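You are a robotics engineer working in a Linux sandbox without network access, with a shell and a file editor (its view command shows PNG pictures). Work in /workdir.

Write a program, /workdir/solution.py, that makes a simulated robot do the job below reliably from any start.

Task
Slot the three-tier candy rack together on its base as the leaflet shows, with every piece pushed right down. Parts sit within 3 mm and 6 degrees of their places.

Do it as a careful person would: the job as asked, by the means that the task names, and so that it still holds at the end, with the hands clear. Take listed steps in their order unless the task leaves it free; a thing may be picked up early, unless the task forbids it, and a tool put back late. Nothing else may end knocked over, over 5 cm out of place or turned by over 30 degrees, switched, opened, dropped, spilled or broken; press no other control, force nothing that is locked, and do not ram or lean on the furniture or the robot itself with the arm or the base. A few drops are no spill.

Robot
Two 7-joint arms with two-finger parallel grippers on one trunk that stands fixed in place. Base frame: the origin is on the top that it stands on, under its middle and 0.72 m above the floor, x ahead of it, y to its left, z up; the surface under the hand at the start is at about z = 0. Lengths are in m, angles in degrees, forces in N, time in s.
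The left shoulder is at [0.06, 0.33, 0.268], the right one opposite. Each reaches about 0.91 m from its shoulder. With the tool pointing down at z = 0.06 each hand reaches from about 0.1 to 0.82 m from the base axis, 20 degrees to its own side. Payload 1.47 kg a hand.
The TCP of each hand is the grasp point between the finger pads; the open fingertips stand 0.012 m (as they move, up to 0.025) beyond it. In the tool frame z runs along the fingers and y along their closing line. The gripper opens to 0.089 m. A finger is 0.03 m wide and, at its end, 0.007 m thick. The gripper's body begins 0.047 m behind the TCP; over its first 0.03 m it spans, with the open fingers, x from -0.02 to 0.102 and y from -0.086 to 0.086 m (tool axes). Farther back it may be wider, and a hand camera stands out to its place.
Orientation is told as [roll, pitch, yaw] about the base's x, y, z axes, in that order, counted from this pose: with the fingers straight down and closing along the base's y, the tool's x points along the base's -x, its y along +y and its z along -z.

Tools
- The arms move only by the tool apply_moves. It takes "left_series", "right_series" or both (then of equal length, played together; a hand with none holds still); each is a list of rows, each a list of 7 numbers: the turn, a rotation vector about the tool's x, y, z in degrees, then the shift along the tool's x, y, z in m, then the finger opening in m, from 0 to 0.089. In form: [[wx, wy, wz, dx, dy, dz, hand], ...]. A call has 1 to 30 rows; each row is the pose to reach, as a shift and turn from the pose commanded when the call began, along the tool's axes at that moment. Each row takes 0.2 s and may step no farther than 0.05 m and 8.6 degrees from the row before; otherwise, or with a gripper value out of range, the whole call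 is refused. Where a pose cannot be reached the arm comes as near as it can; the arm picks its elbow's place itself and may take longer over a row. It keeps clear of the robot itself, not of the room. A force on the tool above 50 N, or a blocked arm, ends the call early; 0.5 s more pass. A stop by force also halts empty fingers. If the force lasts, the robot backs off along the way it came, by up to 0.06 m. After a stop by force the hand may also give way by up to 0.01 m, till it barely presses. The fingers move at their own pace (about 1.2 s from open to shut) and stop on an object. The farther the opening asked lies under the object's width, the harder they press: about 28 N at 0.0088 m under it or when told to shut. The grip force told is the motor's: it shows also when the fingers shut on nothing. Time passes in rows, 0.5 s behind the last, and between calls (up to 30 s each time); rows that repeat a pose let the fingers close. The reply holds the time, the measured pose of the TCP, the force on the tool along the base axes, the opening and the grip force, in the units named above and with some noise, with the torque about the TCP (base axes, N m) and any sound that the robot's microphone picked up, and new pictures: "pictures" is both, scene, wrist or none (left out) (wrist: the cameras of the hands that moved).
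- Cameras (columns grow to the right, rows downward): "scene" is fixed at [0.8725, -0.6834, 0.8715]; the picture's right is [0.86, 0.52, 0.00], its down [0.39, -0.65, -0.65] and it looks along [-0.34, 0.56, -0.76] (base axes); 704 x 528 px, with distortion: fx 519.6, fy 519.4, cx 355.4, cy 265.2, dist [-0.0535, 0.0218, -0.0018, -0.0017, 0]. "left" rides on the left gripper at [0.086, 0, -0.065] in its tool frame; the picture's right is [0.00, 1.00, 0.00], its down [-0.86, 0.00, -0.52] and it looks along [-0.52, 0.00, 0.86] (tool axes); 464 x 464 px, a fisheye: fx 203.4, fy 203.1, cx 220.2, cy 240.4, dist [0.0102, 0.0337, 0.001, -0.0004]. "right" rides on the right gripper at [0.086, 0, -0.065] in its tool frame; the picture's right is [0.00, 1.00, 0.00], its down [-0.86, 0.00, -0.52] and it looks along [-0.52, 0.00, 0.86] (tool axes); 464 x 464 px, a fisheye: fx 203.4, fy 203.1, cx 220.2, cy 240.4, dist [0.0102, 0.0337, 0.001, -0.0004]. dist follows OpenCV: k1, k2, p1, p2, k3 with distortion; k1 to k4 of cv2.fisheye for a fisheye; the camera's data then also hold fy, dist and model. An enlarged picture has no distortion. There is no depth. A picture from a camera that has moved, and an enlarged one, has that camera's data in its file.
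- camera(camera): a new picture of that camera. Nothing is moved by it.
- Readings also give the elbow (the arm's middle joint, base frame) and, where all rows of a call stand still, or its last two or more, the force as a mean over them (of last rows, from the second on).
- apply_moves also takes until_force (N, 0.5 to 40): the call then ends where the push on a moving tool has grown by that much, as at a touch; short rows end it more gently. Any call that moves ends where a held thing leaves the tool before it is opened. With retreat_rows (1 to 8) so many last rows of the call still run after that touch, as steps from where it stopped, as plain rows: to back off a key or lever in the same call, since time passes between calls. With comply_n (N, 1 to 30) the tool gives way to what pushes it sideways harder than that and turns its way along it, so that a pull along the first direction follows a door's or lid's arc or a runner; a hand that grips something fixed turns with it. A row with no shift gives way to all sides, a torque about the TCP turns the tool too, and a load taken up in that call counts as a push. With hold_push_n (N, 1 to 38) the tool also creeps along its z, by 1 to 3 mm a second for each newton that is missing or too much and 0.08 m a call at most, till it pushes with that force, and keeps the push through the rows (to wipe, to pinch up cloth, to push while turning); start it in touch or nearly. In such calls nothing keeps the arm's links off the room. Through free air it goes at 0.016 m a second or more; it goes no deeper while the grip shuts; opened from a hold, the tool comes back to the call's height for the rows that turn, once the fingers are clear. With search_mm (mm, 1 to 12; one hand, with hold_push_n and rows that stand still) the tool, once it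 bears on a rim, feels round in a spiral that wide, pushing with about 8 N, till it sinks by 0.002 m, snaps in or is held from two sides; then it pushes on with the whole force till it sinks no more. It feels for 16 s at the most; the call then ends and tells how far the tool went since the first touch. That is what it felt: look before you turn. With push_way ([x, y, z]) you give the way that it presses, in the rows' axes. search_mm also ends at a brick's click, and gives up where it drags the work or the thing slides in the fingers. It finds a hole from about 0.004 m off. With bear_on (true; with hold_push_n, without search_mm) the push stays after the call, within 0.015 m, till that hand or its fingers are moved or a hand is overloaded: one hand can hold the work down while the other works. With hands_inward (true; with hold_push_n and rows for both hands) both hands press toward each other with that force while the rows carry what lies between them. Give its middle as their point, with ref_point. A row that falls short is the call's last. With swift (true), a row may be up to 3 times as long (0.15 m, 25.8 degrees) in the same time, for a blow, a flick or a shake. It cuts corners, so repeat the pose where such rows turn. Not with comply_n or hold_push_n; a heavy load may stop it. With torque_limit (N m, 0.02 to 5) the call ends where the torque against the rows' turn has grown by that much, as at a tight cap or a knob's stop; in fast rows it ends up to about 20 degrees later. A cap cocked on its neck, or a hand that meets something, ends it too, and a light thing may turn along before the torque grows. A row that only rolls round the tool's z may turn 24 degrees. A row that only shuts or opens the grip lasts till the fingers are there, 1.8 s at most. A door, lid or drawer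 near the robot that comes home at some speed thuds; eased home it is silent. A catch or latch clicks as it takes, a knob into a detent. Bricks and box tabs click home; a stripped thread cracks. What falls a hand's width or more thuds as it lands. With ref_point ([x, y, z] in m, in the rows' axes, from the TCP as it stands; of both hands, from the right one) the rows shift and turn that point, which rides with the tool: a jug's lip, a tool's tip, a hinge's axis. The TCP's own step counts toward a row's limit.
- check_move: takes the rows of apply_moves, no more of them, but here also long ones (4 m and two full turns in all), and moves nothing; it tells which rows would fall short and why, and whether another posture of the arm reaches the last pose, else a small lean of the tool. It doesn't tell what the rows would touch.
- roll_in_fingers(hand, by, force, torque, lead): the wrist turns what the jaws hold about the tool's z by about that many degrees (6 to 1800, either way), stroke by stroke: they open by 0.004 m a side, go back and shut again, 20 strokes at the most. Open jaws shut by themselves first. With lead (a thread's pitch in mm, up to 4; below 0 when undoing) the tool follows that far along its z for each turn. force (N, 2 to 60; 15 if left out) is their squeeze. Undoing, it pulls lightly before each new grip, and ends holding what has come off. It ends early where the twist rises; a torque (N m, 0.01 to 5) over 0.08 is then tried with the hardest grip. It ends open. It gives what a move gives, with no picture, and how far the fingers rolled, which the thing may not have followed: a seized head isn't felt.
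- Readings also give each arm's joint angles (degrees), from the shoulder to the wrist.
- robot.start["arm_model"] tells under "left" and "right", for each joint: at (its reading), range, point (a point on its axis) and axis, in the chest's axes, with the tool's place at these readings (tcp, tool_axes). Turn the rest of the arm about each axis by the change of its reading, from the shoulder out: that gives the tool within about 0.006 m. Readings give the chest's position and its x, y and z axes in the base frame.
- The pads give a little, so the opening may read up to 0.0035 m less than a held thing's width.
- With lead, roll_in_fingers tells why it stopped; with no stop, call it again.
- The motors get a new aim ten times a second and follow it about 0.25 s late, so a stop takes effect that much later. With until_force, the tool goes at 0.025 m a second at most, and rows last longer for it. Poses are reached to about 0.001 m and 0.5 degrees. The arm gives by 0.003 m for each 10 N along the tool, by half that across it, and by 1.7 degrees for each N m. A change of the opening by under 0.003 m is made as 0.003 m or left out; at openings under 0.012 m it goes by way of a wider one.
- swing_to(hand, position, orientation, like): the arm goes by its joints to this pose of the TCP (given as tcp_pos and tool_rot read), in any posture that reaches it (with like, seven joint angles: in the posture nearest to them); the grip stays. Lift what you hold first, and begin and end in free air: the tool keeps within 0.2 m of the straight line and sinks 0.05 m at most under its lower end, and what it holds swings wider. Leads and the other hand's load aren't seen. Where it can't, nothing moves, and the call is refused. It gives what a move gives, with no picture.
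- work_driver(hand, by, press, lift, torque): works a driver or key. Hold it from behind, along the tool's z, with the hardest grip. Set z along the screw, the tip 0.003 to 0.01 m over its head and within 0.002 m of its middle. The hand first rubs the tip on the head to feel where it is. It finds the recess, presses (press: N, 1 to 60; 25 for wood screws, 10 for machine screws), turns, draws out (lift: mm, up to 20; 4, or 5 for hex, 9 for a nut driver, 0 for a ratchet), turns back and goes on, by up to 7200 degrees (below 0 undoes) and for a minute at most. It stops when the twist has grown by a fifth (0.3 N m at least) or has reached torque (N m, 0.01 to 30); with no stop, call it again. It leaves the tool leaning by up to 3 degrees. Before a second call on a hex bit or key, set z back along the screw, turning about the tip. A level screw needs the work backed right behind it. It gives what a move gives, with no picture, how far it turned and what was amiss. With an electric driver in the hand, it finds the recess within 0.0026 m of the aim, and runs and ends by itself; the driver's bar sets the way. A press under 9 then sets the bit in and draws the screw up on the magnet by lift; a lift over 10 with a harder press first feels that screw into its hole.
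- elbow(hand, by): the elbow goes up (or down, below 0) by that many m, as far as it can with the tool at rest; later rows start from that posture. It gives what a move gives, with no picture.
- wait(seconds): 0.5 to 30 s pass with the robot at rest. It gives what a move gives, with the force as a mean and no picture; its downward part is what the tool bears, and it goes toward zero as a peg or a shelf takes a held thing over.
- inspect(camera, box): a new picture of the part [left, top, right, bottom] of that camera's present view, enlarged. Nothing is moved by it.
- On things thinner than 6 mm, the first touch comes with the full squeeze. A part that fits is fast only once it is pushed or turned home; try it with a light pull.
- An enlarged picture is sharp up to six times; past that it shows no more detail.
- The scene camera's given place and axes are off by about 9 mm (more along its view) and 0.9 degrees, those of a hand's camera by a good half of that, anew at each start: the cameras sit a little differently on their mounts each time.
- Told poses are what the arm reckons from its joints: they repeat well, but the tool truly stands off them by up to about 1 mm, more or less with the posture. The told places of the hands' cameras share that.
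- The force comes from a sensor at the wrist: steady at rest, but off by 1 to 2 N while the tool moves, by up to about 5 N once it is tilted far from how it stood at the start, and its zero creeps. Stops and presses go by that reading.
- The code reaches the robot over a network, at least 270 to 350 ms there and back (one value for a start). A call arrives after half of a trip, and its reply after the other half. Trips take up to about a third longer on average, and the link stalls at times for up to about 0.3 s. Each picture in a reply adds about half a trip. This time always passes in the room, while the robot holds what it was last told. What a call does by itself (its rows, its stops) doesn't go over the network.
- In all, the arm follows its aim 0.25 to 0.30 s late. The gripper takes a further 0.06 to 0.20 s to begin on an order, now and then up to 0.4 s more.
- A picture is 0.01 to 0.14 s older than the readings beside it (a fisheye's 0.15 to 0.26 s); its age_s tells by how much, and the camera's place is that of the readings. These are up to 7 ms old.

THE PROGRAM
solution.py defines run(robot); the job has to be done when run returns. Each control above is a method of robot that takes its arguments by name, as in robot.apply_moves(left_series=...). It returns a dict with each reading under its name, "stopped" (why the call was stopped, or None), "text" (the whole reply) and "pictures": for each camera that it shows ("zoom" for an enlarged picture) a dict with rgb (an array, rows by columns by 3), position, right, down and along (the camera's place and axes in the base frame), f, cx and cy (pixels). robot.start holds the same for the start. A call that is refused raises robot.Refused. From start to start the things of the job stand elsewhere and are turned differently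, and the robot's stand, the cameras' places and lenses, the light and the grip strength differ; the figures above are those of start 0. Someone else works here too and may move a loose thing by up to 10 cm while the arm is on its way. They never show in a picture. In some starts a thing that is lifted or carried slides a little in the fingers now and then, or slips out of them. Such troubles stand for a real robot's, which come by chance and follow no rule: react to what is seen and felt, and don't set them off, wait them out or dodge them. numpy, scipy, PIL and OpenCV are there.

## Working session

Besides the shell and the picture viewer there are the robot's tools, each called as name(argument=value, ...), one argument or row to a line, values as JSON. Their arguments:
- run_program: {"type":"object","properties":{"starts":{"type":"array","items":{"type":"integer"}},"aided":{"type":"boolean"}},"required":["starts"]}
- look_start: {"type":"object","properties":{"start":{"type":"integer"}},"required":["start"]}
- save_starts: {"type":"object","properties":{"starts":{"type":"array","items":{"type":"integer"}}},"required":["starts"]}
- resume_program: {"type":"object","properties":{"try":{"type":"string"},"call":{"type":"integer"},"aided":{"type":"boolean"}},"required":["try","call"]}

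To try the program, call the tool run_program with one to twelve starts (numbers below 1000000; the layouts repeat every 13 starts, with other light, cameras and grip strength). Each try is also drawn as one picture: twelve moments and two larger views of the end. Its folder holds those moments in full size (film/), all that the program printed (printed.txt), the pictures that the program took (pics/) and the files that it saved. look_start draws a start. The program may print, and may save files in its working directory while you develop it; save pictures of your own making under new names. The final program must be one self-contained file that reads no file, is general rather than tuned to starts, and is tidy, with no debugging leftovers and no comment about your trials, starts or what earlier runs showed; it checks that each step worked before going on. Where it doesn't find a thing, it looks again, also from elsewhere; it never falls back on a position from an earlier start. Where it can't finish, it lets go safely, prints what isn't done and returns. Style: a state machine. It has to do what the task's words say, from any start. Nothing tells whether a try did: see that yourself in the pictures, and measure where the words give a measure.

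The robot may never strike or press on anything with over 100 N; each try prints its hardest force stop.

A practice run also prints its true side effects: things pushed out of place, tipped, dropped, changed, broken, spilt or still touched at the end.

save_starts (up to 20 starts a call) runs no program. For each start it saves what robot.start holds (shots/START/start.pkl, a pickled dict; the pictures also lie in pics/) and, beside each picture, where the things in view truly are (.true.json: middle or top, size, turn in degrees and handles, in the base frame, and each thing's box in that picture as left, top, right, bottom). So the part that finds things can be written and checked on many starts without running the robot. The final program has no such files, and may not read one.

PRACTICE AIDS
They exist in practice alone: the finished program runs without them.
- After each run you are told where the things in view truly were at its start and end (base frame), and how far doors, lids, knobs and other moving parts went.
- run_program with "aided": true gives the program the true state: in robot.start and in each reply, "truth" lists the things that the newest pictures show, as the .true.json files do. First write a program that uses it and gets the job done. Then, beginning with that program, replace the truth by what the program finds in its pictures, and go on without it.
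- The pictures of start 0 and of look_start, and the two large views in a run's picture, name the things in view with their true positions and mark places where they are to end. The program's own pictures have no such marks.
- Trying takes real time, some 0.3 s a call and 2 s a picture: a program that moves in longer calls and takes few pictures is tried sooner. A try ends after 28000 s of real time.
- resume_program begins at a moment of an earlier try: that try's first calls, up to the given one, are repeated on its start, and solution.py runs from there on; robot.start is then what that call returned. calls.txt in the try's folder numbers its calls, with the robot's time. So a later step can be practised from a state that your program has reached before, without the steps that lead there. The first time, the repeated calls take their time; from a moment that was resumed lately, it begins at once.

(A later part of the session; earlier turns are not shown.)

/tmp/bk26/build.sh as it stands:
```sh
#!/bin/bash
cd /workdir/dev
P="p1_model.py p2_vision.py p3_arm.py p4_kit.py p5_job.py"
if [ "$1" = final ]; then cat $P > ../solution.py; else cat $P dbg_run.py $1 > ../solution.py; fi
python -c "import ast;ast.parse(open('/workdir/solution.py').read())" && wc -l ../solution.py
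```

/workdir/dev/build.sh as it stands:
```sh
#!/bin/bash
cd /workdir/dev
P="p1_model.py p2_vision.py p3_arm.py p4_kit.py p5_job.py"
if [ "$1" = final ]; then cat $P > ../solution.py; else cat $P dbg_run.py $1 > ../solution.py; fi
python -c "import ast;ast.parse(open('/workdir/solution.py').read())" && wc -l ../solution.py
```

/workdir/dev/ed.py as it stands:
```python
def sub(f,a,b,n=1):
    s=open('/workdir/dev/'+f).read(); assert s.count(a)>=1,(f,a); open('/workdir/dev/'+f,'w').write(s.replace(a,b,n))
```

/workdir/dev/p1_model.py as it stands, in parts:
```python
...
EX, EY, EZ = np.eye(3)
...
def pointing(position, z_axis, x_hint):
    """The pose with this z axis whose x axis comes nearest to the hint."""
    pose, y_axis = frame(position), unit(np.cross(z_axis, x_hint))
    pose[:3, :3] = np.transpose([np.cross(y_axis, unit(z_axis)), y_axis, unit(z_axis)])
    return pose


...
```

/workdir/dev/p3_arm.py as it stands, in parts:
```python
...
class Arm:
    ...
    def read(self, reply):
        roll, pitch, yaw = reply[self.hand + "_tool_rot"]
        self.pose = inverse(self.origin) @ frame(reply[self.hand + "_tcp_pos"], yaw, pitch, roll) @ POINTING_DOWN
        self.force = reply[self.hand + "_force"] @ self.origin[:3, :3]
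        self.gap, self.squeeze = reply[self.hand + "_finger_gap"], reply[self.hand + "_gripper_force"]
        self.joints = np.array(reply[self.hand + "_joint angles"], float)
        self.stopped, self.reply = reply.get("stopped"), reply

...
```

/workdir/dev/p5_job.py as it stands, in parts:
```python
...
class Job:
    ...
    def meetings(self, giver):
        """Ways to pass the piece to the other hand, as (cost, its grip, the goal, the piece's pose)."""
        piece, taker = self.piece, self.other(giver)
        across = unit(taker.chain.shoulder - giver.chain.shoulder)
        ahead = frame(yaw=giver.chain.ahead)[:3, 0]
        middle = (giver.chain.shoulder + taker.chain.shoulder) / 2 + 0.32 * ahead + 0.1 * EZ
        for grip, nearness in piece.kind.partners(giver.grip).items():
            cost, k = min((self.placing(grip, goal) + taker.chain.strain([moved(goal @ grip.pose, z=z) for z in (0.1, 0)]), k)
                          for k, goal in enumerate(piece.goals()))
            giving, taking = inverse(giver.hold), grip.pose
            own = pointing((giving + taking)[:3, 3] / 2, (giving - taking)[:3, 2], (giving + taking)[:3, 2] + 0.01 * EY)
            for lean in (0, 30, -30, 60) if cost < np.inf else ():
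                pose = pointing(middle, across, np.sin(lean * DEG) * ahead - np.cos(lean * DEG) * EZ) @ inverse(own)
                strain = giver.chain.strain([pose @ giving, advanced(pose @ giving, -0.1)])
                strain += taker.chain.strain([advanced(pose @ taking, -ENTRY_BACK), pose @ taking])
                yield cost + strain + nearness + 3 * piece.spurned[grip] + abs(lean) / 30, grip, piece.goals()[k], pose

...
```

```bash
cd /workdir/dev; sed -n 520,820p p5_job.py; cat t80.py; cat x9.py; cat ed.py
```

```text
            likeness = sum(np.trace(found.pose[:3, :3].T @ pose[:3, :3]) for pose in known)
            return found.evidence + 0.1 * likeness - 3 * heights.mean() - 10 * (heights.min() < (TABLE_Z - 20) * MM)

        if matches:
            leaflet.pose = max(matches, key=plausibility).pose
            self.leaflet_home = self.leaflet_home if known else leaflet.pose
        leaflet.lost = not matches
        return self.choose

    # ------------------------------------------------------------ states: one piece

    def choose(self):
        """Go on with the next piece. A leaflet that lies over the board is moved off it first, and back at the end."""
        leaflet = self.leaflet
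        self.piece = next((piece for piece in self.pieces if not piece.done), None)
        if self.piece and self.setbacks[self.piece] > SETBACKS_ALLOWED:
            self.piece = None
        if not leaflet.lost and self.setbacks[leaflet] <= SETBACKS_ALLOWED:
            overhang = corners_of(leaflet.solids())[:, 0].max() + BOARD_X * MM
            if overhang > 0.01 if self.piece else self.leaflet_astray():
                leaflet.goal = moved(leaflet.pose, x=-overhang - 0.04) if self.piece else self.leaflet_home
                self.piece = leaflet
        if self.piece is None:
            return self.inspect
        return self.memorise if self.piece.shape is DIVIDER and not (self.memory or self.piece.loose) else self.find

    def memorise(self):
        """Take pictures of where the dividers travel; one that falls there is small, and best found by what has changed."""
        self.memory = [view for centre in DIVIDER_ZONES for view in self.look_round(centre, 0.2)]
        return self.find

    def find(self):
        """Go to where the piece should be and look for it."""
        piece = self.piece
        look_again = self.scout if piece is self.leaflet else self.search
        if piece.lost:
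            return look_again
        for looks in range(3):
            arm = self.plan()
            if arm is None or piece.spurned.total() >= 4 and any(self.pokes()):
                return self.poke
            change = as_nudge(inverse(arm.aim) @ arm.within_reach(self.stand_off(ENTRY_BACK)))
            if looks and arm is self.arm and np.abs(change).max() < 20:
                break
            self.work_with(arm)
            if not self.identify(self.come_in()):
                piece.lost = True
                piece.spurned[self.grip] += piece.loose
                self.setbacks[piece] += 1
                return look_again
            if piece is not self.leaflet and piece.settle():
                return self.choose
        return self.approach

    def search(self):
        """Look for a piece that has fallen or been moved: round its last place first, then all along the board."""
        piece = self.piece
        self.follow_board()
        last = np.r_[piece.middle()[:2], 0.03]
        first, then = (sorted(places, key=lambda place: np.linalg.norm(place - last)) for places in (
            DIVIDER_ZONES if piece.shape is DIVIDER else [last],
            np.array([*itertools.product((0.05, -0.2), (-0.4, -0.2, 0, 0.2, 0.4), [0.03])])))
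        for centre in first + then:
            views = self.look_round(centre, 0.2)
            matches = self.discover(views, piece.shape, centre, 0.2, piece.kind.stock + [piece.goal])
            if matches:
                piece.found_at(max(matches, key=lambda found: found.evidence).pose)
                piece.settle()
                self.views = views
                return self.choose
        self.setbacks[piece] += SETBACKS_ALLOWED // 2
        raise Trouble("it is nowhere to be seen")

    def poke(self):
        """Slide a fallen piece that no grip can get at, if possible to where one can, and look for it again."""
        piece, start = self.piece, self.piece.pose
        pokes = sorted(self.pokes(), key=lambda poke: poke[0])
        piece.lost, piece.spurned = True, collections.Counter()
        self.setbacks[piece] += 1
        if not pokes:
            raise Trouble("no hand can get at it")
        for _, arm, first, last in pokes + pokes[:1]:
            piece.pose = last @ inverse(first) @ start
            if self.plan():
                break
        self.work_with(arm)
        entry = arm.within_reach(advanced(first, -ENTRY_BACK))
        self.travel(arm, entry)
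        arm.move((entry, 0.04), (advanced(first, -0.05), 0.02), opening=0.0)
        arm.move((first, 0.005), until_force=4)
        if arm.pose[2, 3] < first[2, 3] + 0.012:
            guard = {"hold_push_n": 5} if arm.stopped else {"until_force": 10}
            arm.move((moved(last, *(arm.aim - first)[:3, 3]), 0.003), **guard)
        arm.aim = arm.pose
        arm.move((advanced(arm.aim, -LOOK_BACK), 0.025))
        return self.search

    def approach(self):
        """Come close to the piece and measure it again."""
        arm = self.arm
        arm.exit = arm.within_reach(self.stand_off(ENTRY_BACK))
        view = arm.move((arm.exit, 0.02), (self.stand_off(LOOK_BACK), 0.03), opening=self.grip.opening, look=True)
        if not self.recognise(view, (3, 3, 0.5, 0.2, 0.2, 2)):
            raise Trouble("it is not where it was")
        return self.grasp

    def grasp(self):
        """Bring the open fingers round the piece, shut them and check that they hold it."""
        piece, arm, grip = self.piece, self.arm, self.grip
        growth = fingertip(grip.width) - fingertip(grip.opening)
        if grip.flush:
            arm.move((self.stand_off(0.05), 0.01), (self.stand_off(0.012), 0.005), (self.stand_off(-growth - 0.003), 0.0015),
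                     until_force=4)
            depth = (inverse(self.stand_off(0)) @ arm.pose)[2, 3] - growth
            free = depth > -0.0035
            if free:
                arm.move((self.stand_off(-depth), 0.003))
        else:
            arm.move((self.stand_off(0.05), 0.01), (self.stand_off(0), 0.005), until_force=7)
            free = not arm.stopped
        if not (free and arm.take(piece.shape, grip, piece.pose)):
            piece.spurned[grip] += 1
            arm.set_fingers(grip.opening)
            arm.move((self.stand_off(LOOK_BACK), 0.015))
            raise Trouble("the fingers missed it" if free else "the fingers met something")
        giver = self.other(arm)
        if giver.grip:
            giver.let_go(0.008)
            giver.move((advanced(giver.aim, -0.04), 0.01), (advanced(giver.aim, -0.1), 0.025))
            arm.exit = None
            self.park(giver)
            return self.transport
        return self.shift if piece is self.leaflet else self.lift

    def shift(self):
        """Raise the leaflet, aslant if it is tucked under a piece, and set it down at its goal; then see where it rests."""
        arm, pieces = self.arm, [solid for piece in self.pieces for solid in piece.solids()]
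        end = self.leaflet.goal @ inverse(arm.hold)
        height = max(arm.aim[2, 3], end[2, 3]) + 0.035
        up = max((at_height(moved(arm.aim, x, y), height) for x, y in ((0, 0), (0, 0.04), (0, -0.04), (-0.04, 0))),
                 key=lambda up: min(0.0, *(clearance(arm.solids(between(arm.aim, up, t)), pieces) for t in (0.2, 0.4, 0.7))))
        arm.move((up, 0.004), (at_height(end, height), 0.005), until_force=15)
        self.touch_down()
        self.setbacks[self.leaflet] += 1
        return self.scout

    def lift(self):
        """Raise the piece out of where it stands; it gets a new grip if this one won't do or has failed too often."""
        arm = self.arm
        arm.move((moved(arm.aim, z=0.036), 0.005), until_force=15)
        if arm.stopped:
            self.piece.spurned[arm.grip] += 1
            self.touch_down()
            raise Trouble("it is caught on something")
        if arm.exit is not None:
            arm.move((at_height(arm.exit, max(arm.exit[2, 3], arm.aim[2, 3])), 0.03))
            arm.exit = None
        return self.transport if self.direct and arm.attempts < ATTEMPTS_WITH_ONE_GRIP else self.hand_over

    def hand_over(self):
        """Hold the piece out between the arms, for the other hand to take it as the rack needs it."""
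        piece, giver = self.piece, self.arm
        for _ in range(3):
            cost, grip, goal, pose = min(self.meetings(giver), key=lambda meeting: meeting[0], default=(np.inf,) * 4)
            if cost == np.inf:
                return self.put_down
            self.travel(giver, pose @ inverse(giver.hold))
            self.measure_sag(giver.move((pose @ inverse(giver.hold), 0.02), look=True))
            if np.abs(as_nudge(inverse(pose) @ giver.pose @ giver.hold)[3:]).max() < 8:
                break
        piece.pose, piece.goal, piece.loose, self.views = giver.pose @ giver.hold, goal, True, [giver.sight]
        self.arm, self.grip, self.way, self.direct = self.other(giver), grip, grip.ways[-1], True
        if not self.recognise(self.come_in(), LOOSE):
            raise Trouble("the second hand does not see it")
        return self.approach

    def put_down(self):
        """Lay the piece on a free part of the board or the table, where it can be gripped anew; if held upright, it tips over."""
        cost, pose, lean = min(self.landings(), key=lambda landing: landing[0])
        if cost == np.inf:
            self.direct, self.arm.attempts = True, 0
            raise Trouble("there is no room to lay it down")
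        self.travel(self.arm, pose)
        self.arm.move((pose, 0.03))
        self.touch_down()
        self.piece.lost = bool(lean)
        return self.find

    def transport(self):
        """Carry the piece over its place, no higher than it has to go."""
        arm, obstacles = self.arm, self.solids()
        self.drift = np.eye(4)
        end = self.tool_for(*self.hover())
        for height in np.arange(max(arm.aim[2, 3], end[2, 3] + 0.02), 0.6, 0.015):
            up, over = (arm.within_reach(at_height(pose, height)) for pose in (arm.aim, end))
            path = [between(up, over, part) for part in np.linspace(0, 1, 15)]
            if all(clearance(arm.solids(pose), obstacles) > 0.025 for pose in path):
                break
        if arm.can_follow(path[::2]) and up[2, 2] < -0.6:
            arm.move((up, 0.03), (up, 0.03), (over, 0.035))
        else:
            self.travel(arm, over)
        self.watch()
        self.measure(arm.move((over, 0.03), look=True))
        return self.align

    def align(self):
        """Hold the piece just above its slots and measure it there until it is in line."""
        arm = self.arm
        for _ in range(4):
            hover = self.tool_for(*self.hover())
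            level = arm.within_reach(at_height(hover, max(hover[2, 3] + 0.015, arm.aim[2, 3])))
            clear = at_height(hover, min(level[2, 3], hover[2, 3] + 0.06))
            arm.move((level, 0.01), (clear, 0.025), (moved(hover, z=0.015), 0.015))
            self.measure(arm.move((hover, 0.005), until_force=6, look=True))
            if np.abs(as_nudge(inverse(arm.aim) @ self.tool_for(*self.hover()))).max() < 1.5:
                break
        return self.insert

    def insert(self):
        """Lower the piece into its slots, giving way sideways, and push it down onto its seat.

        If it has slid so far up the fingers that they bear on the rack first, it is let down the last stretch by opening them.
        """
        piece, arm = self.piece, self.arm
        aside, lift = self.hover()
        arm.attempts += 1
        if piece.passes is not None:
            arm.move((self.tool_for(aside, lift - 0.002), 0.004), (self.tool_for(aside, lift - 0.014), 0.004), until_force=6)
            if arm.stopped:
                raise Trouble("it meets the rack on its way down")
            aside, lift = piece.passes[2], lift - 0.01
        arm.move((self.tool_for(aside, lift - 0.004), 0.004))
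        arm.move((self.tool_for(aside, -0.01), 0.0022), until_force=10, comply_n=1.5)
        if abs(self.above_seat()) > 0.0025:
            self.measure(arm.move(look=True))
        if clearance(hand_solids(moved(self.drift @ arm.pose, z=-0.003), arm.gap), self.solids()) < 0:
            return self.release
        if piece.kind.entry / 2 < self.above_seat() < piece.kind.entry + 0.003:
            arm.move(hold_push_n=10, search_mm=3, push_way=(-arm.aim[2, :3]).tolist())
            arm.aim = arm.pose
        if self.above_seat() > piece.kind.entry / 2:
            raise Trouble(f"it stops {self.above_seat() / MM:.0f} mm above its seat")
        return self.release

    def release(self):
        """Let go, draw back and check in the pictures that the piece sits in its place."""
        piece, arm = self.piece, self.arm
        arm.let_go(0.006)
        piece.pose, piece.loose = piece.goal, True
        view = arm.move((moved(arm.aim, z=0.03), 0.015), (moved(arm.aim, z=LOOK_BACK), 0.03), look=True)
        self.examine(self.placed([view] + self.side_views(piece.goal), piece.solids()) or [view])
        return self.choose

    def recover(self):
        """Go on from what the hands feel: with the piece if one of them still holds it well, else by finding it anew."""
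        piece, reply = self.piece, self.robot.wait(seconds=1)
        for arm in self.arms:
            arm.read(reply)
            arm.aim = arm.pose
            if arm.grip and not arm.pinches():
                piece.pose, piece.lost, piece.loose, arm.grip = arm.pose @ arm.hold, True, True, None
        holder = next((arm for arm in self.arms if arm.grip), None)
        if holder is not self.arm and not piece.lost:
            piece.spurned[self.grip] += 1
            self.direct = False
        if holder is None:
            return self.choose
        piece.lost = False
        self.work_with(holder)
        if holder.feels(holder.grip) and piece is not self.leaflet and self.setbacks[piece] <= SETBACKS_ALLOWED:
            return self.lift
        self.touch_down()
        return self.choose

    # ------------------------------------------------------------ states: the end

    def inspect(self):
        """Look the rack over once more."""
        views = self.look_round(0.08 * EZ, 0.17, count=3)
        self.park(self.arm)
        views = self.placed(views + self.overlook(np.vstack([carry(p.goal, p.shape.points) for p in self.pieces])))
        for self.piece in [piece for piece in self.pieces if piece.done and views]:
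            self.examine(views)
        return self.finish

    def finish(self):
        """Leave with empty hands."""
        for self.arm in self.arms:
            if self.arm.grip:
                self.touch_down()
            self.park(self.arm)


def run(robot):
    Job(robot).run()
exec(open('replay.py').read())
def fresh(n):
    start=pickle.load(open('/workdir/shots/%d/start.pkl'%n,'rb')); job=Job(FakeRobot(start))
    T=frame((0.535,-0.055,0.029)) if n%13 in(0,3,4,10,12) else frame((0.4812,0.0066,0.029),-45)
    for a in job.arms: a.rebase(T)
    job.leaflet.pose=spot(-294,310,130,90)@frame(roll=-29.7); job.leaflet.lost=False
    return job
if __name__=='__main__':
  for n in (0,1):
    job=fresh(n)
    for p in job.pieces:
        job.piece=p; arm=job.arm=job.plan(); arm.grip,arm.shape,arm.gap=job.grip,p.shape,job.grip.width
        m=min(job.meetings(arm),key=lambda m:m[0],default=(np.inf,))[0]
        c,pose,lean=min(job.landings(),key=lambda l:l[0])
        print(n,p.name,arm.hand,'meeting %.1f'%m,'landing %.1f'%c,(carry(pose@arm.hold,p.shape.middle)/MM).round(),lean,round(heading(pose)))
        arm.grip=None; p.pose=p.goal; p.done=True
LOUD[:]=['search','hand_over','put_down','poke']
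QUIET.append(1)
def force(job,px):
    rng=np.random.default_rng(seed_of(px)); left={}
    for group in ((0,1),(2,3,4),(5,6,7),(8,),(9,10,11,12,13)): left[job.pieces[int(rng.choice(group))].name]=3
    f=job.insert
    def g():
        if left.get(job.piece.name):
            left[job.piece.name]-=1; job.arm.attempts+=1; raise Trouble('x')
        return f()
    job.insert=g
SETUP.append(force)
def sub(f,a,b,n=1):
    s=open('/workdir/dev/'+f).read(); assert s.count(a)>=1,(f,a); open('/workdir/dev/'+f,'w').write(s.replace(a,b,n))
```

```bash
cd /workdir/dev; cat p3_arm.py
```

```text
# ---------------------------------------------------------------- cameras and arms

class Trouble(Exception):
    """Something that the present step cannot put right."""


def enlarge(robot, camera, view, points, widest=1.0):
    """A new, enlarged picture round some points, from the camera that took `view` and has not moved since."""
    pixels = view.pixels_of(points)
    size = np.array(view.image.shape[1::-1])
    half = size / 2 * np.clip(((np.ptp(pixels, axis=0) + 12) / size).max(), 1 / 6, widest)
    middle = np.clip((pixels.min(0) + pixels.max(0)) / 2, half, size - half)
    reply = robot.inspect(camera=camera, box=[int(v) for v in (*middle - half, *middle + half)])
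    close = View(reply["pictures"]["zoom"])
    turn = inverse(view.told) @ close.told
    turn[:3, 3] = 0
    close.pose, close.hiders = view.pose @ turn, list(view.hiders)
    return close


class Kinematics:
    """One arm's chain, to choose postures with the elbow up and the joints well inside their ranges.

    `rest` is the frame at its shoulder along whose x it parks; `body` holds its own column and the other, parked arm.
    """

    FREE_JOINTS = [0, 1, 3, 4, 5, 6]
    LOWEST, HIGHEST = (-165, -50, -1, 30, -150, -80, -165), (165, 100, 1, 177, 150, 170, 165)
    FOREARM = boxes_of(((-60, 60), (-50, 50), (-50, 340)))
    COLUMN = boxes_of(((-50, 50), (-50, 50), (-270, 0)))
    PARKED = boxes_of(((-110, 70), (-70, 70), (-270, 350)), ((0, 450), (-70, 70), (230, 450)), ((280, 450), (-90, 90), (40, 450)))

    def __init__(self, start, hand, origin):
        model = start["arm_model"][hand]
        chest = np.eye(4)
        chest[:3, :3], chest[:3, 3] = np.transpose(start["chest axes"]), start["chest position"]
        chest = inverse(origin) @ chest
        self.ahead = heading(chest)
        self.zero = np.array(model["at"], float)
        self.points = carry(chest, model["point"])
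        self.axes = np.array([unit(chest[:3, :3] @ axis) for axis in model["axis"]])
        self.tip = frame(carry(chest, model["tcp"]))
        self.tip[:3, :3] = Rotation.from_matrix(chest[:3, :3] @ np.transpose(model["tool_axes"])).as_matrix()
        self.shoulder = self.points[0]
        self.sense = np.sign(self.axes[0, 2])
        rests = {side: frame(carry(chest, start["arm_model"][side]["point"][0]), self.ahead + turn)
                 for side, turn in (("left", 35), ("right", -35))}
        self.rest = rests.pop(hand)
        self.body = [(self.rest, self.COLUMN), (*rests.values(), self.PARKED)]

    def forward(self, joints):
        pose, points, axes = np.eye(4), [], []
        for point, axis, angle in zip(self.points, self.axes, joints - self.zero):
            points.append(carry(pose, point))
            axes.append(pose[:3, :3] @ axis)
            turn = nudge([0, 0, 0, *axis * angle])
            turn[:3, 3] = point - turn[:3, :3] @ point
            pose = pose @ turn
        return pose @ self.tip, np.array(points), np.array(axes)

    def bearing(self, position):
        return np.degrees(np.arctan2(*(position - self.shoulder)[1::-1]))

    def solve(self, target, near=None):
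        """Joint angles for a tool pose, continuing from `near` if given; None if it is out of reach."""
        bearing = self.bearing(target[:3, 3])
        first, last = self.sense * wrap(bearing - self.ahead), self.sense * wrap(bearing - heading(target))
        joints = np.array([first, 10, 0, 110, 0, 60, last] if near is None else near, float)
        for _ in range(40):
            pose, points, axes = self.forward(joints)
            turn = Rotation.from_matrix(target[:3, :3] @ pose[:3, :3].T).as_rotvec()
            miss = np.r_[target[:3, 3] - pose[:3, 3], 0.3 * turn]
            if np.linalg.norm(miss) < 1e-4:
                return joints if near is not None else wrap(joints)
            slopes = np.vstack([np.cross(axes, pose[:3, 3] - points).T, 0.3 * axes.T])[:, self.FREE_JOINTS]
            step = np.linalg.solve(slopes.T @ slopes + 1e-5 * np.eye(6), slopes.T @ miss)
            joints[self.FREE_JOINTS] += np.degrees(step * min(1, 0.4 / np.abs(step).max()))
        return None

    def strain(self, poses, obstacles=()):
        """How awkward a run of tool poses is; infinite where the arm cannot follow it or meets something."""
        joints, worst = None, 0.0
        for pose in poses:
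            joints = self.solve(pose, joints)
            if joints is None or np.any(joints != np.clip(joints, self.LOWEST, self.HIGHEST)):
                return np.inf
            _, points, axes = self.forward(joints)
            backwards = axes[4] * np.sign(axes[4] @ (points[3] - points[5]))
            forearm = [(pointing(points[5], backwards, axes[5]), self.FOREARM)]
            if clearance(forearm, obstacles) < 0.005 or clearance(forearm + hand_solids(pose, 0.03), self.body) < 0.02:
                return np.inf
            excess = np.array([abs(joints[6]) - 135, joints[3] - 170, 55 - joints[3]])
            worst = max(worst, np.sum(np.maximum(excess / 10, 0) ** 2))
        return worst


class Arm:
    """One arm: its readings, the pose last commanded (`aim`), its camera's mount and what it holds.

    Poses are given in the jig's frame; `origin` is where this arm reckons that frame to be. `exit` is the
    pose through which the hand has to leave the place where it is before it may go straight up. `sight` is
    its camera's last view, as long as it has not moved since.
    """

    def __init__(self, robot, hand):
        self.robot, self.hand = robot, hand
        self.origin, self.mount = np.eye(4), CAMERA_MOUNT
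        self.chain = Kinematics(robot.start, hand, self.origin)
        self.read(robot.start)
        self.aim, self.opening = self.pose, min(self.gap, 0.089)
        self.calibrated = self.parked = False
        self.exit = self.sight = self.shape = self.grip = None
        self.slip, self.attempts = np.zeros(6), 0

    def rebase(self, jig):
        """Go on in the frame that has this pose in the present one."""
        self.origin = self.origin @ jig
        self.aim, self.pose = inverse(jig) @ self.aim, inverse(jig) @ self.pose
        self.exit, self.sight = None if self.exit is None else inverse(jig) @ self.exit, None
        self.chain = Kinematics(self.robot.start, self.hand, self.origin)

    def read(self, reply):
        roll, pitch, yaw = reply[self.hand + "_tool_rot"]
        self.pose = inverse(self.origin) @ frame(reply[self.hand + "_tcp_pos"], yaw, pitch, roll) @ POINTING_DOWN
        self.force = reply[self.hand + "_force"] @ self.origin[:3, :3]
        self.gap, self.squeeze = reply[self.hand + "_finger_gap"], reply[self.hand + "_gripper_force"]
        self.joints = np.array(reply[self.hand + "_joint angles"], float)
        self.stopped, self.reply = reply.get("stopped"), reply

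    def pinches(self):
        return self.gap > 0.8 * MM and self.squeeze > 8

    def feels(self, grip):
        return self.pinches() and -4.2 * MM < self.gap - grip.width < 3 * MM

    def check_load(self):
        if self.grip and not self.feels(self.grip):
            raise Trouble("it slipped out of the fingers")

    def set_fingers(self, opening):
        self.opening = opening
        for _ in range(2):
            self.read(self.robot.apply_moves(**{self.hand + "_series": [[0.0] * 6 + [float(opening)]]}, pictures="none"))
            if not self.stopped:
                break
            self.aim = self.pose

    def take(self, shape, grip, pose):
        """Shut the fingers on a piece that has this pose; tells whether they hold it."""
        self.set_fingers(max(0.0, grip.width - 0.015))
        if self.feels(grip):
            self.shape, self.grip, self.attempts = shape, grip, 0
            self.slip = as_nudge(inverse(self.pose) @ pose @ grip.pose) * [1, 0, 1, 0, 1, 0]
        return self.grip is not None

    def let_go(self, margin):
        opening, self.grip = min(self.grip.width + 2 * margin, self.grip.opening), None
        self.set_fingers(opening)
        self.aim = self.pose

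    @property
    def hold(self):
        """The held piece's pose in the tool's frame."""
        return nudge(self.slip) @ inverse(self.grip.pose)

    def move(self, *legs, opening=None, look=False, **guards):
        """Go through legs of (pose, metres a row). With `look`, come to rest and return the camera's view."""
        self.parked, self.sight = False, None
        self.opening = self.opening if opening is None else opening
        poses = [self.aim]
        for pose, step in legs:
            start, change = poses[-1], as_nudge(inverse(poses[-1]) @ pose)
            count = int(np.ceil(max(np.linalg.norm(change[:3]) * MM / step, np.linalg.norm(change[3:]) / 8, 0.01)))
            poses += [between(start, pose, (k + 1) / count) for k in range(count)]
        poses = poses[1:] + poses[-1:] * (2 * look if legs else 1)
        while poses:
            part, poses = poses[:30], poses[30:]
            changes = [as_nudge(inverse(self.aim) @ pose) for pose in part]
            rows = [[*map(float, c[3:]), *map(float, c[:3] * MM), float(self.opening)] for c in changes]
            resting = look and not poses
            self.read(self.robot.apply_moves(**{self.hand + "_series": rows}, **guards,
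                                             pictures="wrist" if resting else "none"))
            miss = np.abs(as_nudge(inverse(part[-1]) @ self.pose) * [1, 1, 1, 2, 2, 2]).max()
            self.aim = self.pose if self.stopped or "comply_n" in guards or miss > (2 if resting else 6) else part[-1]
            self.check_load()
            if (self.stopped or miss > 12) and not guards:
                raise Trouble(f"the {self.hand} arm cannot follow its path")
            if self.stopped:
                return self.move(look=True) if look else None
        self.sight = self.view(self.reply["pictures"][self.hand]) if look else None
        return self.sight

    def swing(self, pose, joints=None, halvings=2):
        """Go to a pose by the joints, into a posture with the elbow up; where the robot finds no way, in shorter stages."""
        joints = self.chain.solve(pose) if joints is None else joints
        if joints is None:
            raise Trouble(f"a pose is out of the {self.hand} arm's reach")
        told = self.origin @ pose @ POINTING_DOWN
        angles = Rotation.from_matrix(told[:3, :3]).as_euler("xyz", degrees=True)
        self.parked, self.sight = False, None
        try:
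            self.read(self.robot.swing_to(hand=self.hand, position=told[:3, 3].tolist(),
                                          orientation=angles.tolist(), like=joints.tolist()))
        except self.robot.Refused:
            if not halvings:
                return self.move((pose, 0.03))
            halfway = (self.joints + joints) / 2
            stage = self.chain.forward(halfway)[0]
            self.swing(at_height(stage, max(stage[2, 3], between(self.aim, pose, 0.5)[2, 3])), halfway, halvings - 1)
            return self.swing(pose, joints, halvings - 1)
        self.aim = self.pose if self.stopped else pose
        self.check_load()
        if self.stopped:
            raise Trouble(f"the {self.hand} arm met something on its way")

    def can_follow(self, path):
        """Whether the arm can go along these poses from the posture that it is in."""
        return self.chain.strain(path) < np.inf and np.abs(self.chain.solve(path[0]) - self.joints).max() < 60

    def within_reach(self, pose):
        """The pose, drawn towards the shoulder as far as the arm needs."""
        inward = unit((self.chain.shoulder - pose[:3, 3]) * [1, 1, 0])
        for distance in np.arange(0, 0.2, 0.01):
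            candidate = moved(pose, *inward * distance)
            joints = self.chain.solve(candidate)
            if joints is not None and joints[3] > 38:
                return candidate
        return pose

    def view(self, picture):
        """The hand camera's picture, placed by the tool's pose and the calibrated mount."""
        view = View(picture)
        view.tool = inverse(self.origin) @ view.told @ inverse(CAMERA_MOUNT)
        view.tool[:3, 3] = self.pose[:3, 3]
        view.pose = view.tool @ self.mount
        view.hiders = [(pose, boxes[1:]) for pose, boxes in hand_solids(view.tool, self.gap)]
        return view

    def solids(self, pose):
        """The hand and what it holds, with the tool at this pose."""
        return hand_solids(pose, self.gap) + (self.shape.at(pose @ self.hold) if self.grip else [])

    def lookout(self, eye, target, stances):
        """The tool's pose that puts the camera near `eye` with `target` in plain sight beside the fingers, if any."""
        outward = frame(yaw=self.chain.bearing(eye))[:3, 0]
        for inward, (turn, lean) in stances:
            place = eye - inward * outward
            pose = pointing(place, target - place, outward) @ frame(yaw=turn, pitch=8, roll=lean) @ frame(-CAMERA_MOUNT[:3, 3])
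            if self.chain.strain([pose]) < 5:
                return pose
        return None
```

```bash
cd /workdir/dev; cat p4_kit.py; cat dbg_run.py
```

```text
# ---------------------------------------------------------------- the kit and how it is gripped (mm)

TOLERANCE = (2.5, 2.5, 2.5, 4.5, 4.5, 4.5)


def tightness(gap):
    """The cost of passing something at this distance."""
    return np.inf if gap < 0.2 * MM else 3 * max(0.0, 1 - gap / (3 * MM))


class Grip:
    """A way to hold a piece; `pose` is the tool's and `ways` are the directions to come in by, in the piece's frame.

    A final grip can set the piece into the rack. A flush one ends at the far face of a piece that lies flat.
    """

    def __init__(self, pose, ways, width, margin, cost, final, flush):
        self.pose, self.ways, self.cost, self.final, self.flush = pose, ways, cost, final, flush
        self.width, self.opening = width * MM, (width + 2 * margin) * MM


def grips(width, closing, places, cost=0.0, tilts=(0,), margin=8.0, final=False, flush=False):
    """Grips with the camera to either side; a place is where the fingertips come and the way they point."""
    made = []
    for (tips, along), tilt, side in itertools.product(places, sorted({*tilts, *-np.array(tilts)}), (1, -1)):
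        way = nudge([0, 0, 0, *closing * tilt])[:3, :3] @ along
        pose = pointing((np.array(tips) - along * 14 * abs(np.sin(tilt * DEG))) * MM, way, np.cross(side * closing, way))
        made.append(Grip(advanced(pose, -fingertip(width * MM)), [along, way][:1 + (tilt != 0)], width, margin,
                         cost + abs(tilt) / 10 + abs(tips[0]) / 40, final, flush))
    return made


def edge_grips(width, closing, thickness, places, cost=0.0, margin=7.0):
    """Grips across an upright board's edges, from either face."""
    return grips(width, closing, [((x, side * (thickness / 2 - 0.5), z), side * EY) for x, z in places for side in (1, -1)],
                 cost, tilts=(0, 22), margin=margin, flush=True)


def side_grips():
    tiers = list(zip(TIER_X, TIER_Z))
    return (grips(9, EY, [((x, 0, z - 14), -EZ) for x, z in tiers], tilts=(0, 20), final=True)
            + grips(9, EY, [((8, 0, 22), EZ), ((-86, 0, 50), EX), ((88, 0, 20), -EX)], tilts=(0, 20, 40))
            + edge_grips(30, EX, 9, [(x, z + 17.5) for x, z in tiers], margin=4)
            + edge_grips(30, EX, 9, [(x, -17.5) for x in FEET_X], cost=2))


def shelf_grips():
    def across(depth, **options):
        return grips(55, EY, [((x, 0, -depth), -EZ) for x in (0, -45, 45, -80, 80)], tilts=(0, 10, 20), final=True, **options)

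    faces = [((x, side * 8, -4.5), -side * EY) for x in (-60, 0, 60) for side in (1, -1)]
    faces += [((side * 100, 0, -4.5), -side * EX) for side in (1, -1)]
    return (across(16) + across(8.5, cost=1, flush=True) + across(8.5, cost=2, flush=True, margin=3)
            + grips(SHELF_THICKNESS, EZ, faces, tilts=(0, 30)))


def panel_grips(height, depth):
    faces = [((x, 0, 22), EZ) for x in (-60, 0, 60)]
    faces += [((side * 98, 0, z), -side * EX) for side in (1, -1) for z in (height - 25, 26)]
    across = edge_grips(height, EZ, 6, [(x, height / 2) for x in range(-75, 76, 25)]) if height < 80 else []
    return (grips(6, EY, [((x, 0, height - depth), -EZ) for x in (0, -45, 45)], tilts=(0, 20), final=True)
            + grips(6, EY, faces, tilts=(0, 20, 40)) + across
            + edge_grips(15, EX, 6, [(-112.5, -5.5), (112.5, -5.5)], cost=3, margin=1.2))


def divider_grips():
    made = grips(6, EY, [((x, 0, 6), -EZ) for x in (0, -10, 10)], tilts=(0, 15, 30, 45), final=True)
    made += grips(6, EY, [((0, 0, 3), EZ), ((-13, 0, 12), EX), ((13, 0, 12), -EX)], tilts=(0, 30))
    for margin, cost in ((7, 0), (2.5, 1)):
        made += edge_grips(52, EX, 6, [(0, 9)], cost, margin) + edge_grips(52, EX, 6, [(0, -2), (0, 20)], cost + 1, margin)
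        made += edge_grips(26, EZ, 6, [(-29.5, 13), (29.5, 13)], cost + 2, margin)
        made += edge_grips(34, EZ, 6, [(x, 9) for x in (0, -10, 10)], cost, margin)
    return made


def leaflet_grips():
    places = [((x, 0, 130), -EZ) for x in (0, -80, 80, -160, 160)]
    places += [((side * 188, 0, z), -side * EX) for side in (1, -1) for z in (0, 60, 120)]
    return grips(LEAFLET_THICKNESS, EY, places, tilts=(0, 20, 40), margin=10, final=True)


class Kind:
    """Where the jig keeps one kind of piece, how it can be gripped and how deep it goes into its slots."""

    def __init__(self, stock, ways, entry, reversible=True):
        self.stock, self.grips, self.entry, self.reversible = stock, ways, entry * MM, reversible

    @functools.cache
    def partners(self, grip):
        """The final grips with which the other hand can take over a piece held with this one, and at what cost."""
        giver = [solid for back, gap in ((0, grip.width), (0, grip.opening), (0.03, grip.opening))
                 for solid in hand_solids(advanced(grip.pose, -back), gap)]
        gaps = {other: min(clearance(hand_solids(advanced(other.pose, -back), other.opening), giver) for back in (0, 0.025))
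                for other in self.grips if other.final and not other.flush}
        return {other: other.cost + tightness(gap / 5) for other, gap in gaps.items() if gap > 3.5 * MM}


class Piece:
    """A piece of the rack: where it belongs and where it was last seen, both in the jig's frame.

    `passes` tells of an edge that it has to pass closely on its way down: that edge's height, and how far
    the piece is held towards the front above and below it.
    """

    def __init__(self, name, kind, shape, goal, passes=None):
        self.name, self.kind, self.shape, self.goal = name, kind, shape, goal
        self.passes = None if passes is None else np.array(passes) * MM
        self.pose = None
        self.done = self.loose = self.lost = False
        self.spurned = collections.Counter()

    def solids(self):
        return self.shape.at(self.pose)

    def middle(self):
        return carry(self.pose, self.shape.middle)

    def found_at(self, pose):
        """Note where a lost piece has turned up; a shelf is the same either side up."""
        if self.shape in (SHELF, TOP_SHELF) and pose[2, 2] < 0:
            pose = pose @ frame((0, 0, -SHELF_THICKNESS * MM), roll=180)
        self.pose, self.lost, self.loose = pose, False, True

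    def goals(self):
        return (self.goal, self.goal @ HALF_TURN)[:1 + self.kind.reversible]

    def settle(self):
        """Tick the piece off if it has just been seen in its place; tells whether that is so."""
        def error(goal):
            middle = frame(self.shape.middle)
            return np.abs(as_nudge(inverse(goal @ middle) @ self.pose @ middle) / TOLERANCE).max()

        goal = min(self.goals(), key=error)
        was_done, self.done = self.done, not self.lost and error(goal) < 1
        self.loose = not self.done and (self.loose or was_done)
        if self.done:
            self.pose = self.goal = goal
        return self.done


def kit():
    """The pieces in the leaflet's order."""
    sides = Kind([spot(x, -300, -1, -90) for x in (-130, -78)], side_grips(), FOOT_DEPTH, reversible=False)
    shelves = Kind([spot(x, 300, 4, 90) for x in (-49, 36, 121)], shelf_grips(), TAB_HEIGHT)
    lips = Kind([spot(x, -300, BOARD_Z, 90) for x in (130, 78, 26)], panel_grips(LIP_HEIGHT, 13), NOTCH_DEPTH)
    header = Kind([spot(-26, -300, BOARD_Z, 90)], panel_grips(HEADER_HEIGHT, 28), NOTCH_DEPTH)
    dividers = Kind([spot(-130, y, -5) for y in HOLDER_Y], divider_grips(), DIVIDER_TAB)
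    tops = [z + SHELF_THICKNESS for z in TIER_Z]
    panels = [spot(x, 0, z - NOTCH_DEPTH, 90) for x, z in zip(NOTCH_X, NOTCH_Z)]
    backs = [z - NOTCH_DEPTH + height for z, height in zip(NOTCH_Z[1:], (LIP_HEIGHT, LIP_HEIGHT, HEADER_HEIGHT))]
    lanes = [(0, -LANE_Y), (0, LANE_Y), (1, -LANE_Y), (1, LANE_Y), (2, 0)]
    pieces = [Piece(name, sides, SIDE, spot(0, y, 0)) for name, y in (("left side", SIDE_Y), ("right side", -SIDE_Y))]
    pieces += [Piece(f"shelf {k + 1}", shelves, shape, spot(TIER_X[k], 0, tops[k], 90))
               for k, shape in enumerate((SHELF, SHELF, TOP_SHELF))]
    pieces += [Piece(f"lip {k + 1}", lips, LIP, panels[k], (tops[k], 2, -1)) for k in range(3)]
    pieces += [Piece("header", header, HEADER, panels[3], (tops[2], -2, 1))]
    pieces += [Piece(f"divider {k + 1}", dividers, DIVIDER, spot(TIER_X[tier], y, tops[tier]), (backs[tier], 3, 0))
               for k, (tier, y) in enumerate(lanes)]
    for kind in (sides, shelves, lips, header, dividers):
        for piece, pose in zip([p for p in pieces if p.kind is kind], kind.stock):
            piece.pose = pose
    return pieces


# ======== debugging wrapper (not part of the final program)
import pickle, time, traceback, sys
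np.set_printoptions(precision=1,suppress=True,linewidth=200)
QUIET=[]; NOTES=[]; HOOK=[None]; DROP=[None]; SETUP=[]; print_=print
class Halt(Exception): pass
def note(*a,loud=False):
    t=' '.join(str(x) for x in a); NOTES.append(t)
    if loud: print_(t)
def print(*a,**k): note(*a,loud=True)
class Proxy:
    def __init__(s,robot):
        s._r=robot; s.Refused=robot.Refused; s.log=[]; s.truth=robot.start.get('truth'); s.clock=0; s.tag=''
        s.start={k:v for k,v in robot.start.items() if k!='truth'}; s.file=open('log.pkl','wb'); s.keep(('start','',{},dict(robot.start)))
    def keep(s,entry): pickle.dump(entry,s.file); s.file.flush(); s.log.append(None)
    def __getattr__(s,name):
        def call(**kw):
            if DROP[0] and name=='apply_moves':
                rep=DROP[0](kw)
                if rep: return rep
            return s.raw(name,**kw)
        return call
    def raw(s,name,**kw):
        try: rep=getattr(s._r,name)(**kw)
        except s.Refused as e: note('   REFUSED',name,s.tag,str(e)[:200],loud=True); raise
        s.keep((name,s.tag,kw,dict(rep))); s.truth=rep.get('truth',s.truth); s.clock=rep.get('clock',s.clock)
        odd=[l for l in rep['text'].split('\n') if any(w in l for w in('sound','heard','out of reach','thud','microphone','left the tool','short by'))]
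        if odd and name!='check_move': note('   TEXT',len(s.log)-1,s.tag,odd[0][:150],loud='left the tool' in odd[0])
        if HOOK[0]: HOOK[0]()
        return {k:v for k,v in rep.items() if k!='truth'}
def true_jig(truth):
    b=[t for t in truth if t['name'] in('candy rack base','stepped rack side','rack lip','slotted rack shelf')][0]; psi=round((b['yaw']-90)/45)*45
    return frame((0.535,-0.055,0.029)) if psi==0 else frame((0.4812,0.0066,0.029),psi)
TNAME={'side':'side','two-slot shelf':'shelf','one-slot shelf':'shelf','lip':'lip','header':'header','divider':'divider','leaflet':'leaflet'}
def centre_of(shape): return np.array({'side':(0,0,55),'lip':(0,0,37.5),'header':(0,0,56),'divider':(0,0,9),'leaflet':(0,17.6,9.9)}.get(shape.name,(0,0,-4.5)))*MM
RESUME=[]
def resumed(px):
    src=open('/workdir/dev/replay.py').read().split('\n',2)[2]; exec(src,globals())
    run_,n=RESUME[0](px) if callable(RESUME[0]) else RESUME[:2]
    log,states,ms=load(run_); st=[s for s in states if s['n0']==n][-1]; job=job_at(log,st['before'],n-1)
    for m in [s for s in states if s['name']=='memorise' and s['n0']<n]:
        j=job_at(log,m,m['n0']); job.memory=[zoom_at(j,log,k) for k in range(m['n0'],m['n1']) if log[k][0]=='inspect']
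    for a in job.arms:
        a.read([l[3] for l in log[:n] if a.hand+'_tcp_pos' in l[3]][-1]); a.aim=a.pose; a.robot=px; a.calibrated=True
        a.opening=[l[2][a.hand+'_series'][-1][6] for l in log[:n] if a.hand+'_series' in l[2]][-1]
        if a.grip: a.grip=min(job.piece.kind.grips,key=lambda g:np.abs(g.pose-a.grip.pose).max()+abs(g.opening-a.grip.opening))
    px.start={k:v for k,v in log[0][3].items() if k!='truth'}; px.truth=log[0][3].get('truth'); job.robot=px; job.views=[]
    job.survey=lambda: getattr(job,st['name']); del log
    return job
def run(robot):
    px=Proxy(robot); job=resumed(px) if RESUME else Job(px); T=true_jig(px.truth) if px.truth else None; states=[]; known=[dict(t) for t in px.truth or []]; measures=[]
    px.T=T; px.first=px.truth
    def nearest(shape,pose):
        if T is None: return None,None
        c=carry(pose,centre_of(shape)); ts=[t for t in px.truth or [] if TNAME[shape.name] in t['name']]
        if not ts: return None,None
        t=min(ts,key=lambda t:np.linalg.norm(carry(inverse(T),t['centre'])-c)); return t,(carry(inverse(T),t['centre'])-c)
    def err(shape,pose):
        t,d=nearest(shape,pose); return ' true-est %s tilt %s'%(d/MM,t['tilt']) if t else ''
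    def hook():
        st=px.tag.split(' ')[0]
        if px.truth and not QUIET and st in('find','approach','calibrate','survey','register','grasp','search','scout','inspect') and not any(a.grip for a in job.arms):
            for t in px.truth:
                ks=[k for k in known if k['name']==t['name']]; d=min([np.linalg.norm(np.array(k['centre'])-t['centre']) for k in ks] or [0])
                done=any(q.done and TNAME[q.shape.name] in t['name'] and np.linalg.norm(carry(T@q.goal,centre_of(q.shape))-t['centre'])<0.0025 for q in job.pieces)
                if d>0.003 and not done and 'drawer' not in t['name']: note('   MOVED',len(px.log)-1,px.tag,t['name'],'to',carry(inverse(T),t['centre'])/MM,round(t['yaw']-heading(T)),t['tilt'],'by',round(d*1000),loud=True)
                if d>0.003 or not ks: known.append(dict(t))
    HOOK[0]=hook
    def gr(g): return None if g is None else (g.pose,g.ways,g.width/MM,(g.opening-g.width)/2/MM,g.cost,g.final,g.flush)
    def snapshot():
        p,a=job.piece,job.arm
        return dict(piece=(job.pieces+[job.leaflet]).index(p) if p else None,hand=a.hand if a else None,drift=job.drift,grip=gr(job.grip),scene=job.scene and job.scene.pose,
                    holds={x.hand:(gr(x.grip),x.slip.copy()) for x in job.arms},leaf=(job.leaflet.pose,job.leaflet.lost,job.leaflet.goal,job.leaflet_home),way=job.way,direct=job.direct,
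                    loose=[q.loose for q in job.pieces],lost=[q.lost for q in job.pieces],
                    poses=[q.pose for q in job.pieces],goals=[q.goal for q in job.pieces],done=[q.done for q in job.pieces],cal={x.hand:(x.mount,x.origin) for x in job.arms})
    def angles(p): return Rotation.from_matrix(p[:3,:3]).as_euler('xyz',degrees=True).round()
    def wrapstate(name):
        f=getattr(job,name)
        def g():
            px.tag=name+' '+(job.piece.name if job.piece else ''); n0=len(px.log); t0=time.process_time(); before=snapshot()
            try: return f()
            finally:
                p,a=job.piece,job.arm; msg=''
                if a is not None:
                    if name=='calibrate': msg='%s mount %s'%(a.hand,as_nudge(inverse(CAMERA_MOUNT)@a.mount).round(2).tolist())+(' jig err %s'%as_nudge(inverse(T)@a.origin).round(2).tolist() if T is not None else '')
                    elif name=='scout': msg='leaflet '+('%s %s'%(job.leaflet.pose[:3,3]/MM,angles(job.leaflet.pose))+err(LEAFLET,job.leaflet.pose) if not job.leaflet.lost else 'NONE')
                    elif p is not None and name in('find','approach','search','hand_over','put_down','poke'):
                        g_=job.grip; msg='%s %s %s %s'%(a.hand[0],p.pose[:3,3]/MM,angles(p.pose),'LOST' if p.lost else 'loose'*bool(p.loose))+err(p.shape,p.pose)
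                        if g_ in p.kind.grips and name!='search': msg+=' grip %d w%d %s'%(p.kind.grips.index(g_),g_.width/MM,'direct' if job.direct else 'INDIRECT')
                    elif p is not None and a.grip: msg='at %s F %s'%(as_nudge(inverse(p.goal)@job.drift@a.pose@a.hold),a.force)+err(p.shape,job.drift@a.pose@a.hold)
                    elif p is not None and name=='release': msg=err(p.shape,p.goal)
                note(n0,px.tag,px.clock,msg,'cpu %.1f'%(time.process_time()-t0),loud=name in LOUD)
                states.append(dict(name=name,n0=n0,n1=len(px.log),before=before,**snapshot()))
        setattr(job,name,g)
    for f in SETUP: f(job,px)
    for n in STATES:
        if hasattr(job,n): wrapstate(n)
    m0=job.measure
    def measure(*a,**k):
        measures.append(dict(n=len(px.log)-1,**snapshot())); r=m0(*a,**k)
        note('      measure',len(px.log)-1,'slip',job.arm.slip,'drift',as_nudge(inverse(job.arm.pose)@job.drift@job.arm.pose)); return r
    job.measure=measure
    p0=job.placed
    def placed(views,*a):
        out=[]
        for v in views:
            b=v.pose; ok=p0([v],*a); out+=ok; note('      placed f%d'%v.data['f'],as_nudge(inverse(b)@v.pose).round(2).tolist() if ok else 'UNCLEAR')
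        return out
    job.placed=placed
    f0=job.follow_board
    def follow():
        o=job.arms[0].origin; r=f0()
        if r:
            d=inverse(o)@job.arms[0].origin; note('   BOARD',len(px.log)-1,as_nudge(d),loud=True)
            if T is not None: T[:]=T@d
        return r
    job.follow_board=follow
    M0=Match.__init__
    def minit(s,*a,**k):
        M0(s,*a,**k)
        if px.tag.split(' ')[0] not in('survey','calibrate','search','register','scout'): note('      match',s.shape.name,s.change,'err',s.errors,'sup %.2f slots %.2f seen %.2f'%(s.support,s.slots,s.seen))
    Match.__init__=minit
    try: job.run()
    except Halt as e: note('halt',e,loud=True)
    except Exception: note(traceback.format_exc(),loud=True)
    finally:
        Match.__init__=M0
        if T is not None and all(p.done for p in job.pieces):
            es=[nearest(p.shape,p.goal) for p in job.pieces]
            note('TRUE worst %.1f mm, tilt %s, clock %d'%(max(np.abs(d).max()/MM if t else 99 for t,d in es),max(t['tilt'] if t else 99 for t,d in es),px.clock),loud=True)
        px.keep((states,measures)); px.file.close(); open('notes.txt','w').write('\n'.join(NOTES)+'\n')
STATES='survey calibrate scout register choose memorise find search approach grasp lift hand_over put_down transport align insert release recover shift poke inspect finish'.split()
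LOUD=['search','hand_over','put_down']
def seed_of(px): return int(px.start['pictures']['scene']['rgb'].astype(np.int64).sum())
def drops(choose):
    """choose(rng,job) -> {piece name: rows of carrying after which the fingers are opened}"""
    def setup(job,px):
        plan=choose(np.random.default_rng(seed_of(px)),job)
        def hook(kw):
            p=job.piece
            if p is None or p.name not in plan or px.tag.split(' ')[0] not in('lift','transport','align') or not job.arm.grip: return None
            key=job.arm.hand+'_series'; rows=kw.get(key)
            if rows is None: return None
            if plan[p.name]>=len(rows): plan[p.name]-=len(rows); return None
            k=plan.pop(p.name); shut=rows[0][6]
            px.raw('apply_moves',**{key:[r if i<k else r[:6]+[job.arm.grip.width+0.014] for i,r in enumerate(rows[:k+4])]},pictures='none')
            rep=px.raw('apply_moves',**{key:[[0]*6+[shut]]},pictures='none'); rep['stopped']='dropped on purpose'
            note('   DROP',len(px.log)-1,px.tag,'tool at',carry(inverse(job.arm.origin),rep[job.arm.hand+'_tcp_pos'])/MM,loud=True)
            return rep
        DROP[0]=hook
    SETUP.append(setup)
def halt_when(test):
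    def setup(job,px):
        f=job.choose
        def g():
            if test(job): raise Halt()
            return f()
        job.choose=g
    SETUP.append(setup)
```

```bash
cd /workdir/dev; grep -n -A8 "^def pointing" p1_model.py; python - <<'E'
exec(open('ed.py').read())
sub('p5_job.py','''            own = pointing((giving + taking)[:3, 3] / 2, (giving - taking)[:3, 2], (giving + taking)[:3, 2] + 0.01 * EY)
''','''            onward = (giving - taking)[:3, 2] + 0.1 * (taking - giving)[:3, 3]
            own = pointing((giving + taking)[:3, 3] / 2, onward, (giving + taking)[:3, 2] + 0.01 * EY)
''')
E
./build.sh; time python t80.py
```

```text
77:def pointing(position, z_axis, x_hint):
78-    """The pose with this z axis whose x axis comes nearest to the hint."""
79-    pose, y_axis = frame(position), unit(np.cross(z_axis, x_hint))
80-    pose[:3, :3] = np.transpose([np.cross(y_axis, unit(z_axis)), y_axis, unit(z_axis)])
81-    return pose
82-
83-
84-def between(a, b, part):
85-    """The pose that lies this part of the way from a to b, with the origin on the straight line."""
2281 ../solution.py
0 left side right meeting inf landing 27.5 [  0. -30.  83.] -40 -180
0 right side right meeting inf landing 27.6 [-280.  -50.   83.] 40 -45
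0 shelf 1 left meeting inf landing 8.4 [-280.  -50.   46.] 0 180
0 shelf 2 left meeting inf landing 8.4 [-280.  -50.   46.] 0 180
0 shelf 3 left meeting inf landing 8.0 [100. 300.  46.] 0 -135
0 lip 1 right meeting inf landing 16.3 [100. 300.  61.] -40 -45
0 lip 2 right meeting inf landing 16.3 [100. 300.  61.] -40 -45
0 lip 3 right meeting inf landing 16.3 [100. 300.  61.] -40 -45
0 header right meeting inf landing 23.4 [100. 300.  75.] 40 135
0 divider 1 left meeting inf landing 7.4 [ 30. 300.  45.] 0 -135
0 divider 2 left meeting inf landing 7.4 [ 30. 300.  45.] 0 -135
0 divider 3 left meeting inf landing 7.4 [ 30. 300.  45.] 0 -135
0 divider 4 left meeting inf landing 7.4 [ 30. 300.  45.] 0 -135
0 divider 5 left meeting inf landing 7.4 [ 30. 300.  45.] 0 -135
1 left side right meeting inf landing 27.5 [  0. -30.  83.] -40 45
1 right side right meeting inf landing 27.5 [-280.  -50.   83.] 40 180
1 shelf 1 left meeting inf landing 8.5 [-280.  -50.   46.] 0 0
1 shelf 2 left meeting inf landing 8.5 [-280.  -50.   46.] 0 0
1 shelf 3 left meeting 2.2 landing 14.9 [ 30. 300.  60.] 0 90
1 lip 1 right meeting inf landing 16.3 [100. 300.  61.] 40 180
1 lip 2 right meeting inf landing 16.4 [100. 300.  61.] 40 180
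1 lip 3 right meeting inf landing 16.5 [100. 300.  61.] -40 0
1 header right meeting inf landing 23.4 [100. 300.  75.] 40 180
1 divider 1 left meeting inf landing 7.4 [ 30. 300.  45.] 0 -90
1 divider 2 left meeting inf landing 7.4 [ 30. 300.  45.] 0 -90
1 divider 3 left meeting inf landing 7.4 [ 30. 300.  45.] 0 -90
1 divider 4 left meeting inf landing 7.4 [ 30. 300.  45.] 0 -90
1 divider 5 left meeting inf landing 7.4 [ 30. 300.  45.] 0 -90
real	0m38.822s
user	0m38.627s
sys	0m0.192s
```

```bash
cd /workdir/dev; ./build.sh x9.py
```

```text
2293 ../solution.py
```

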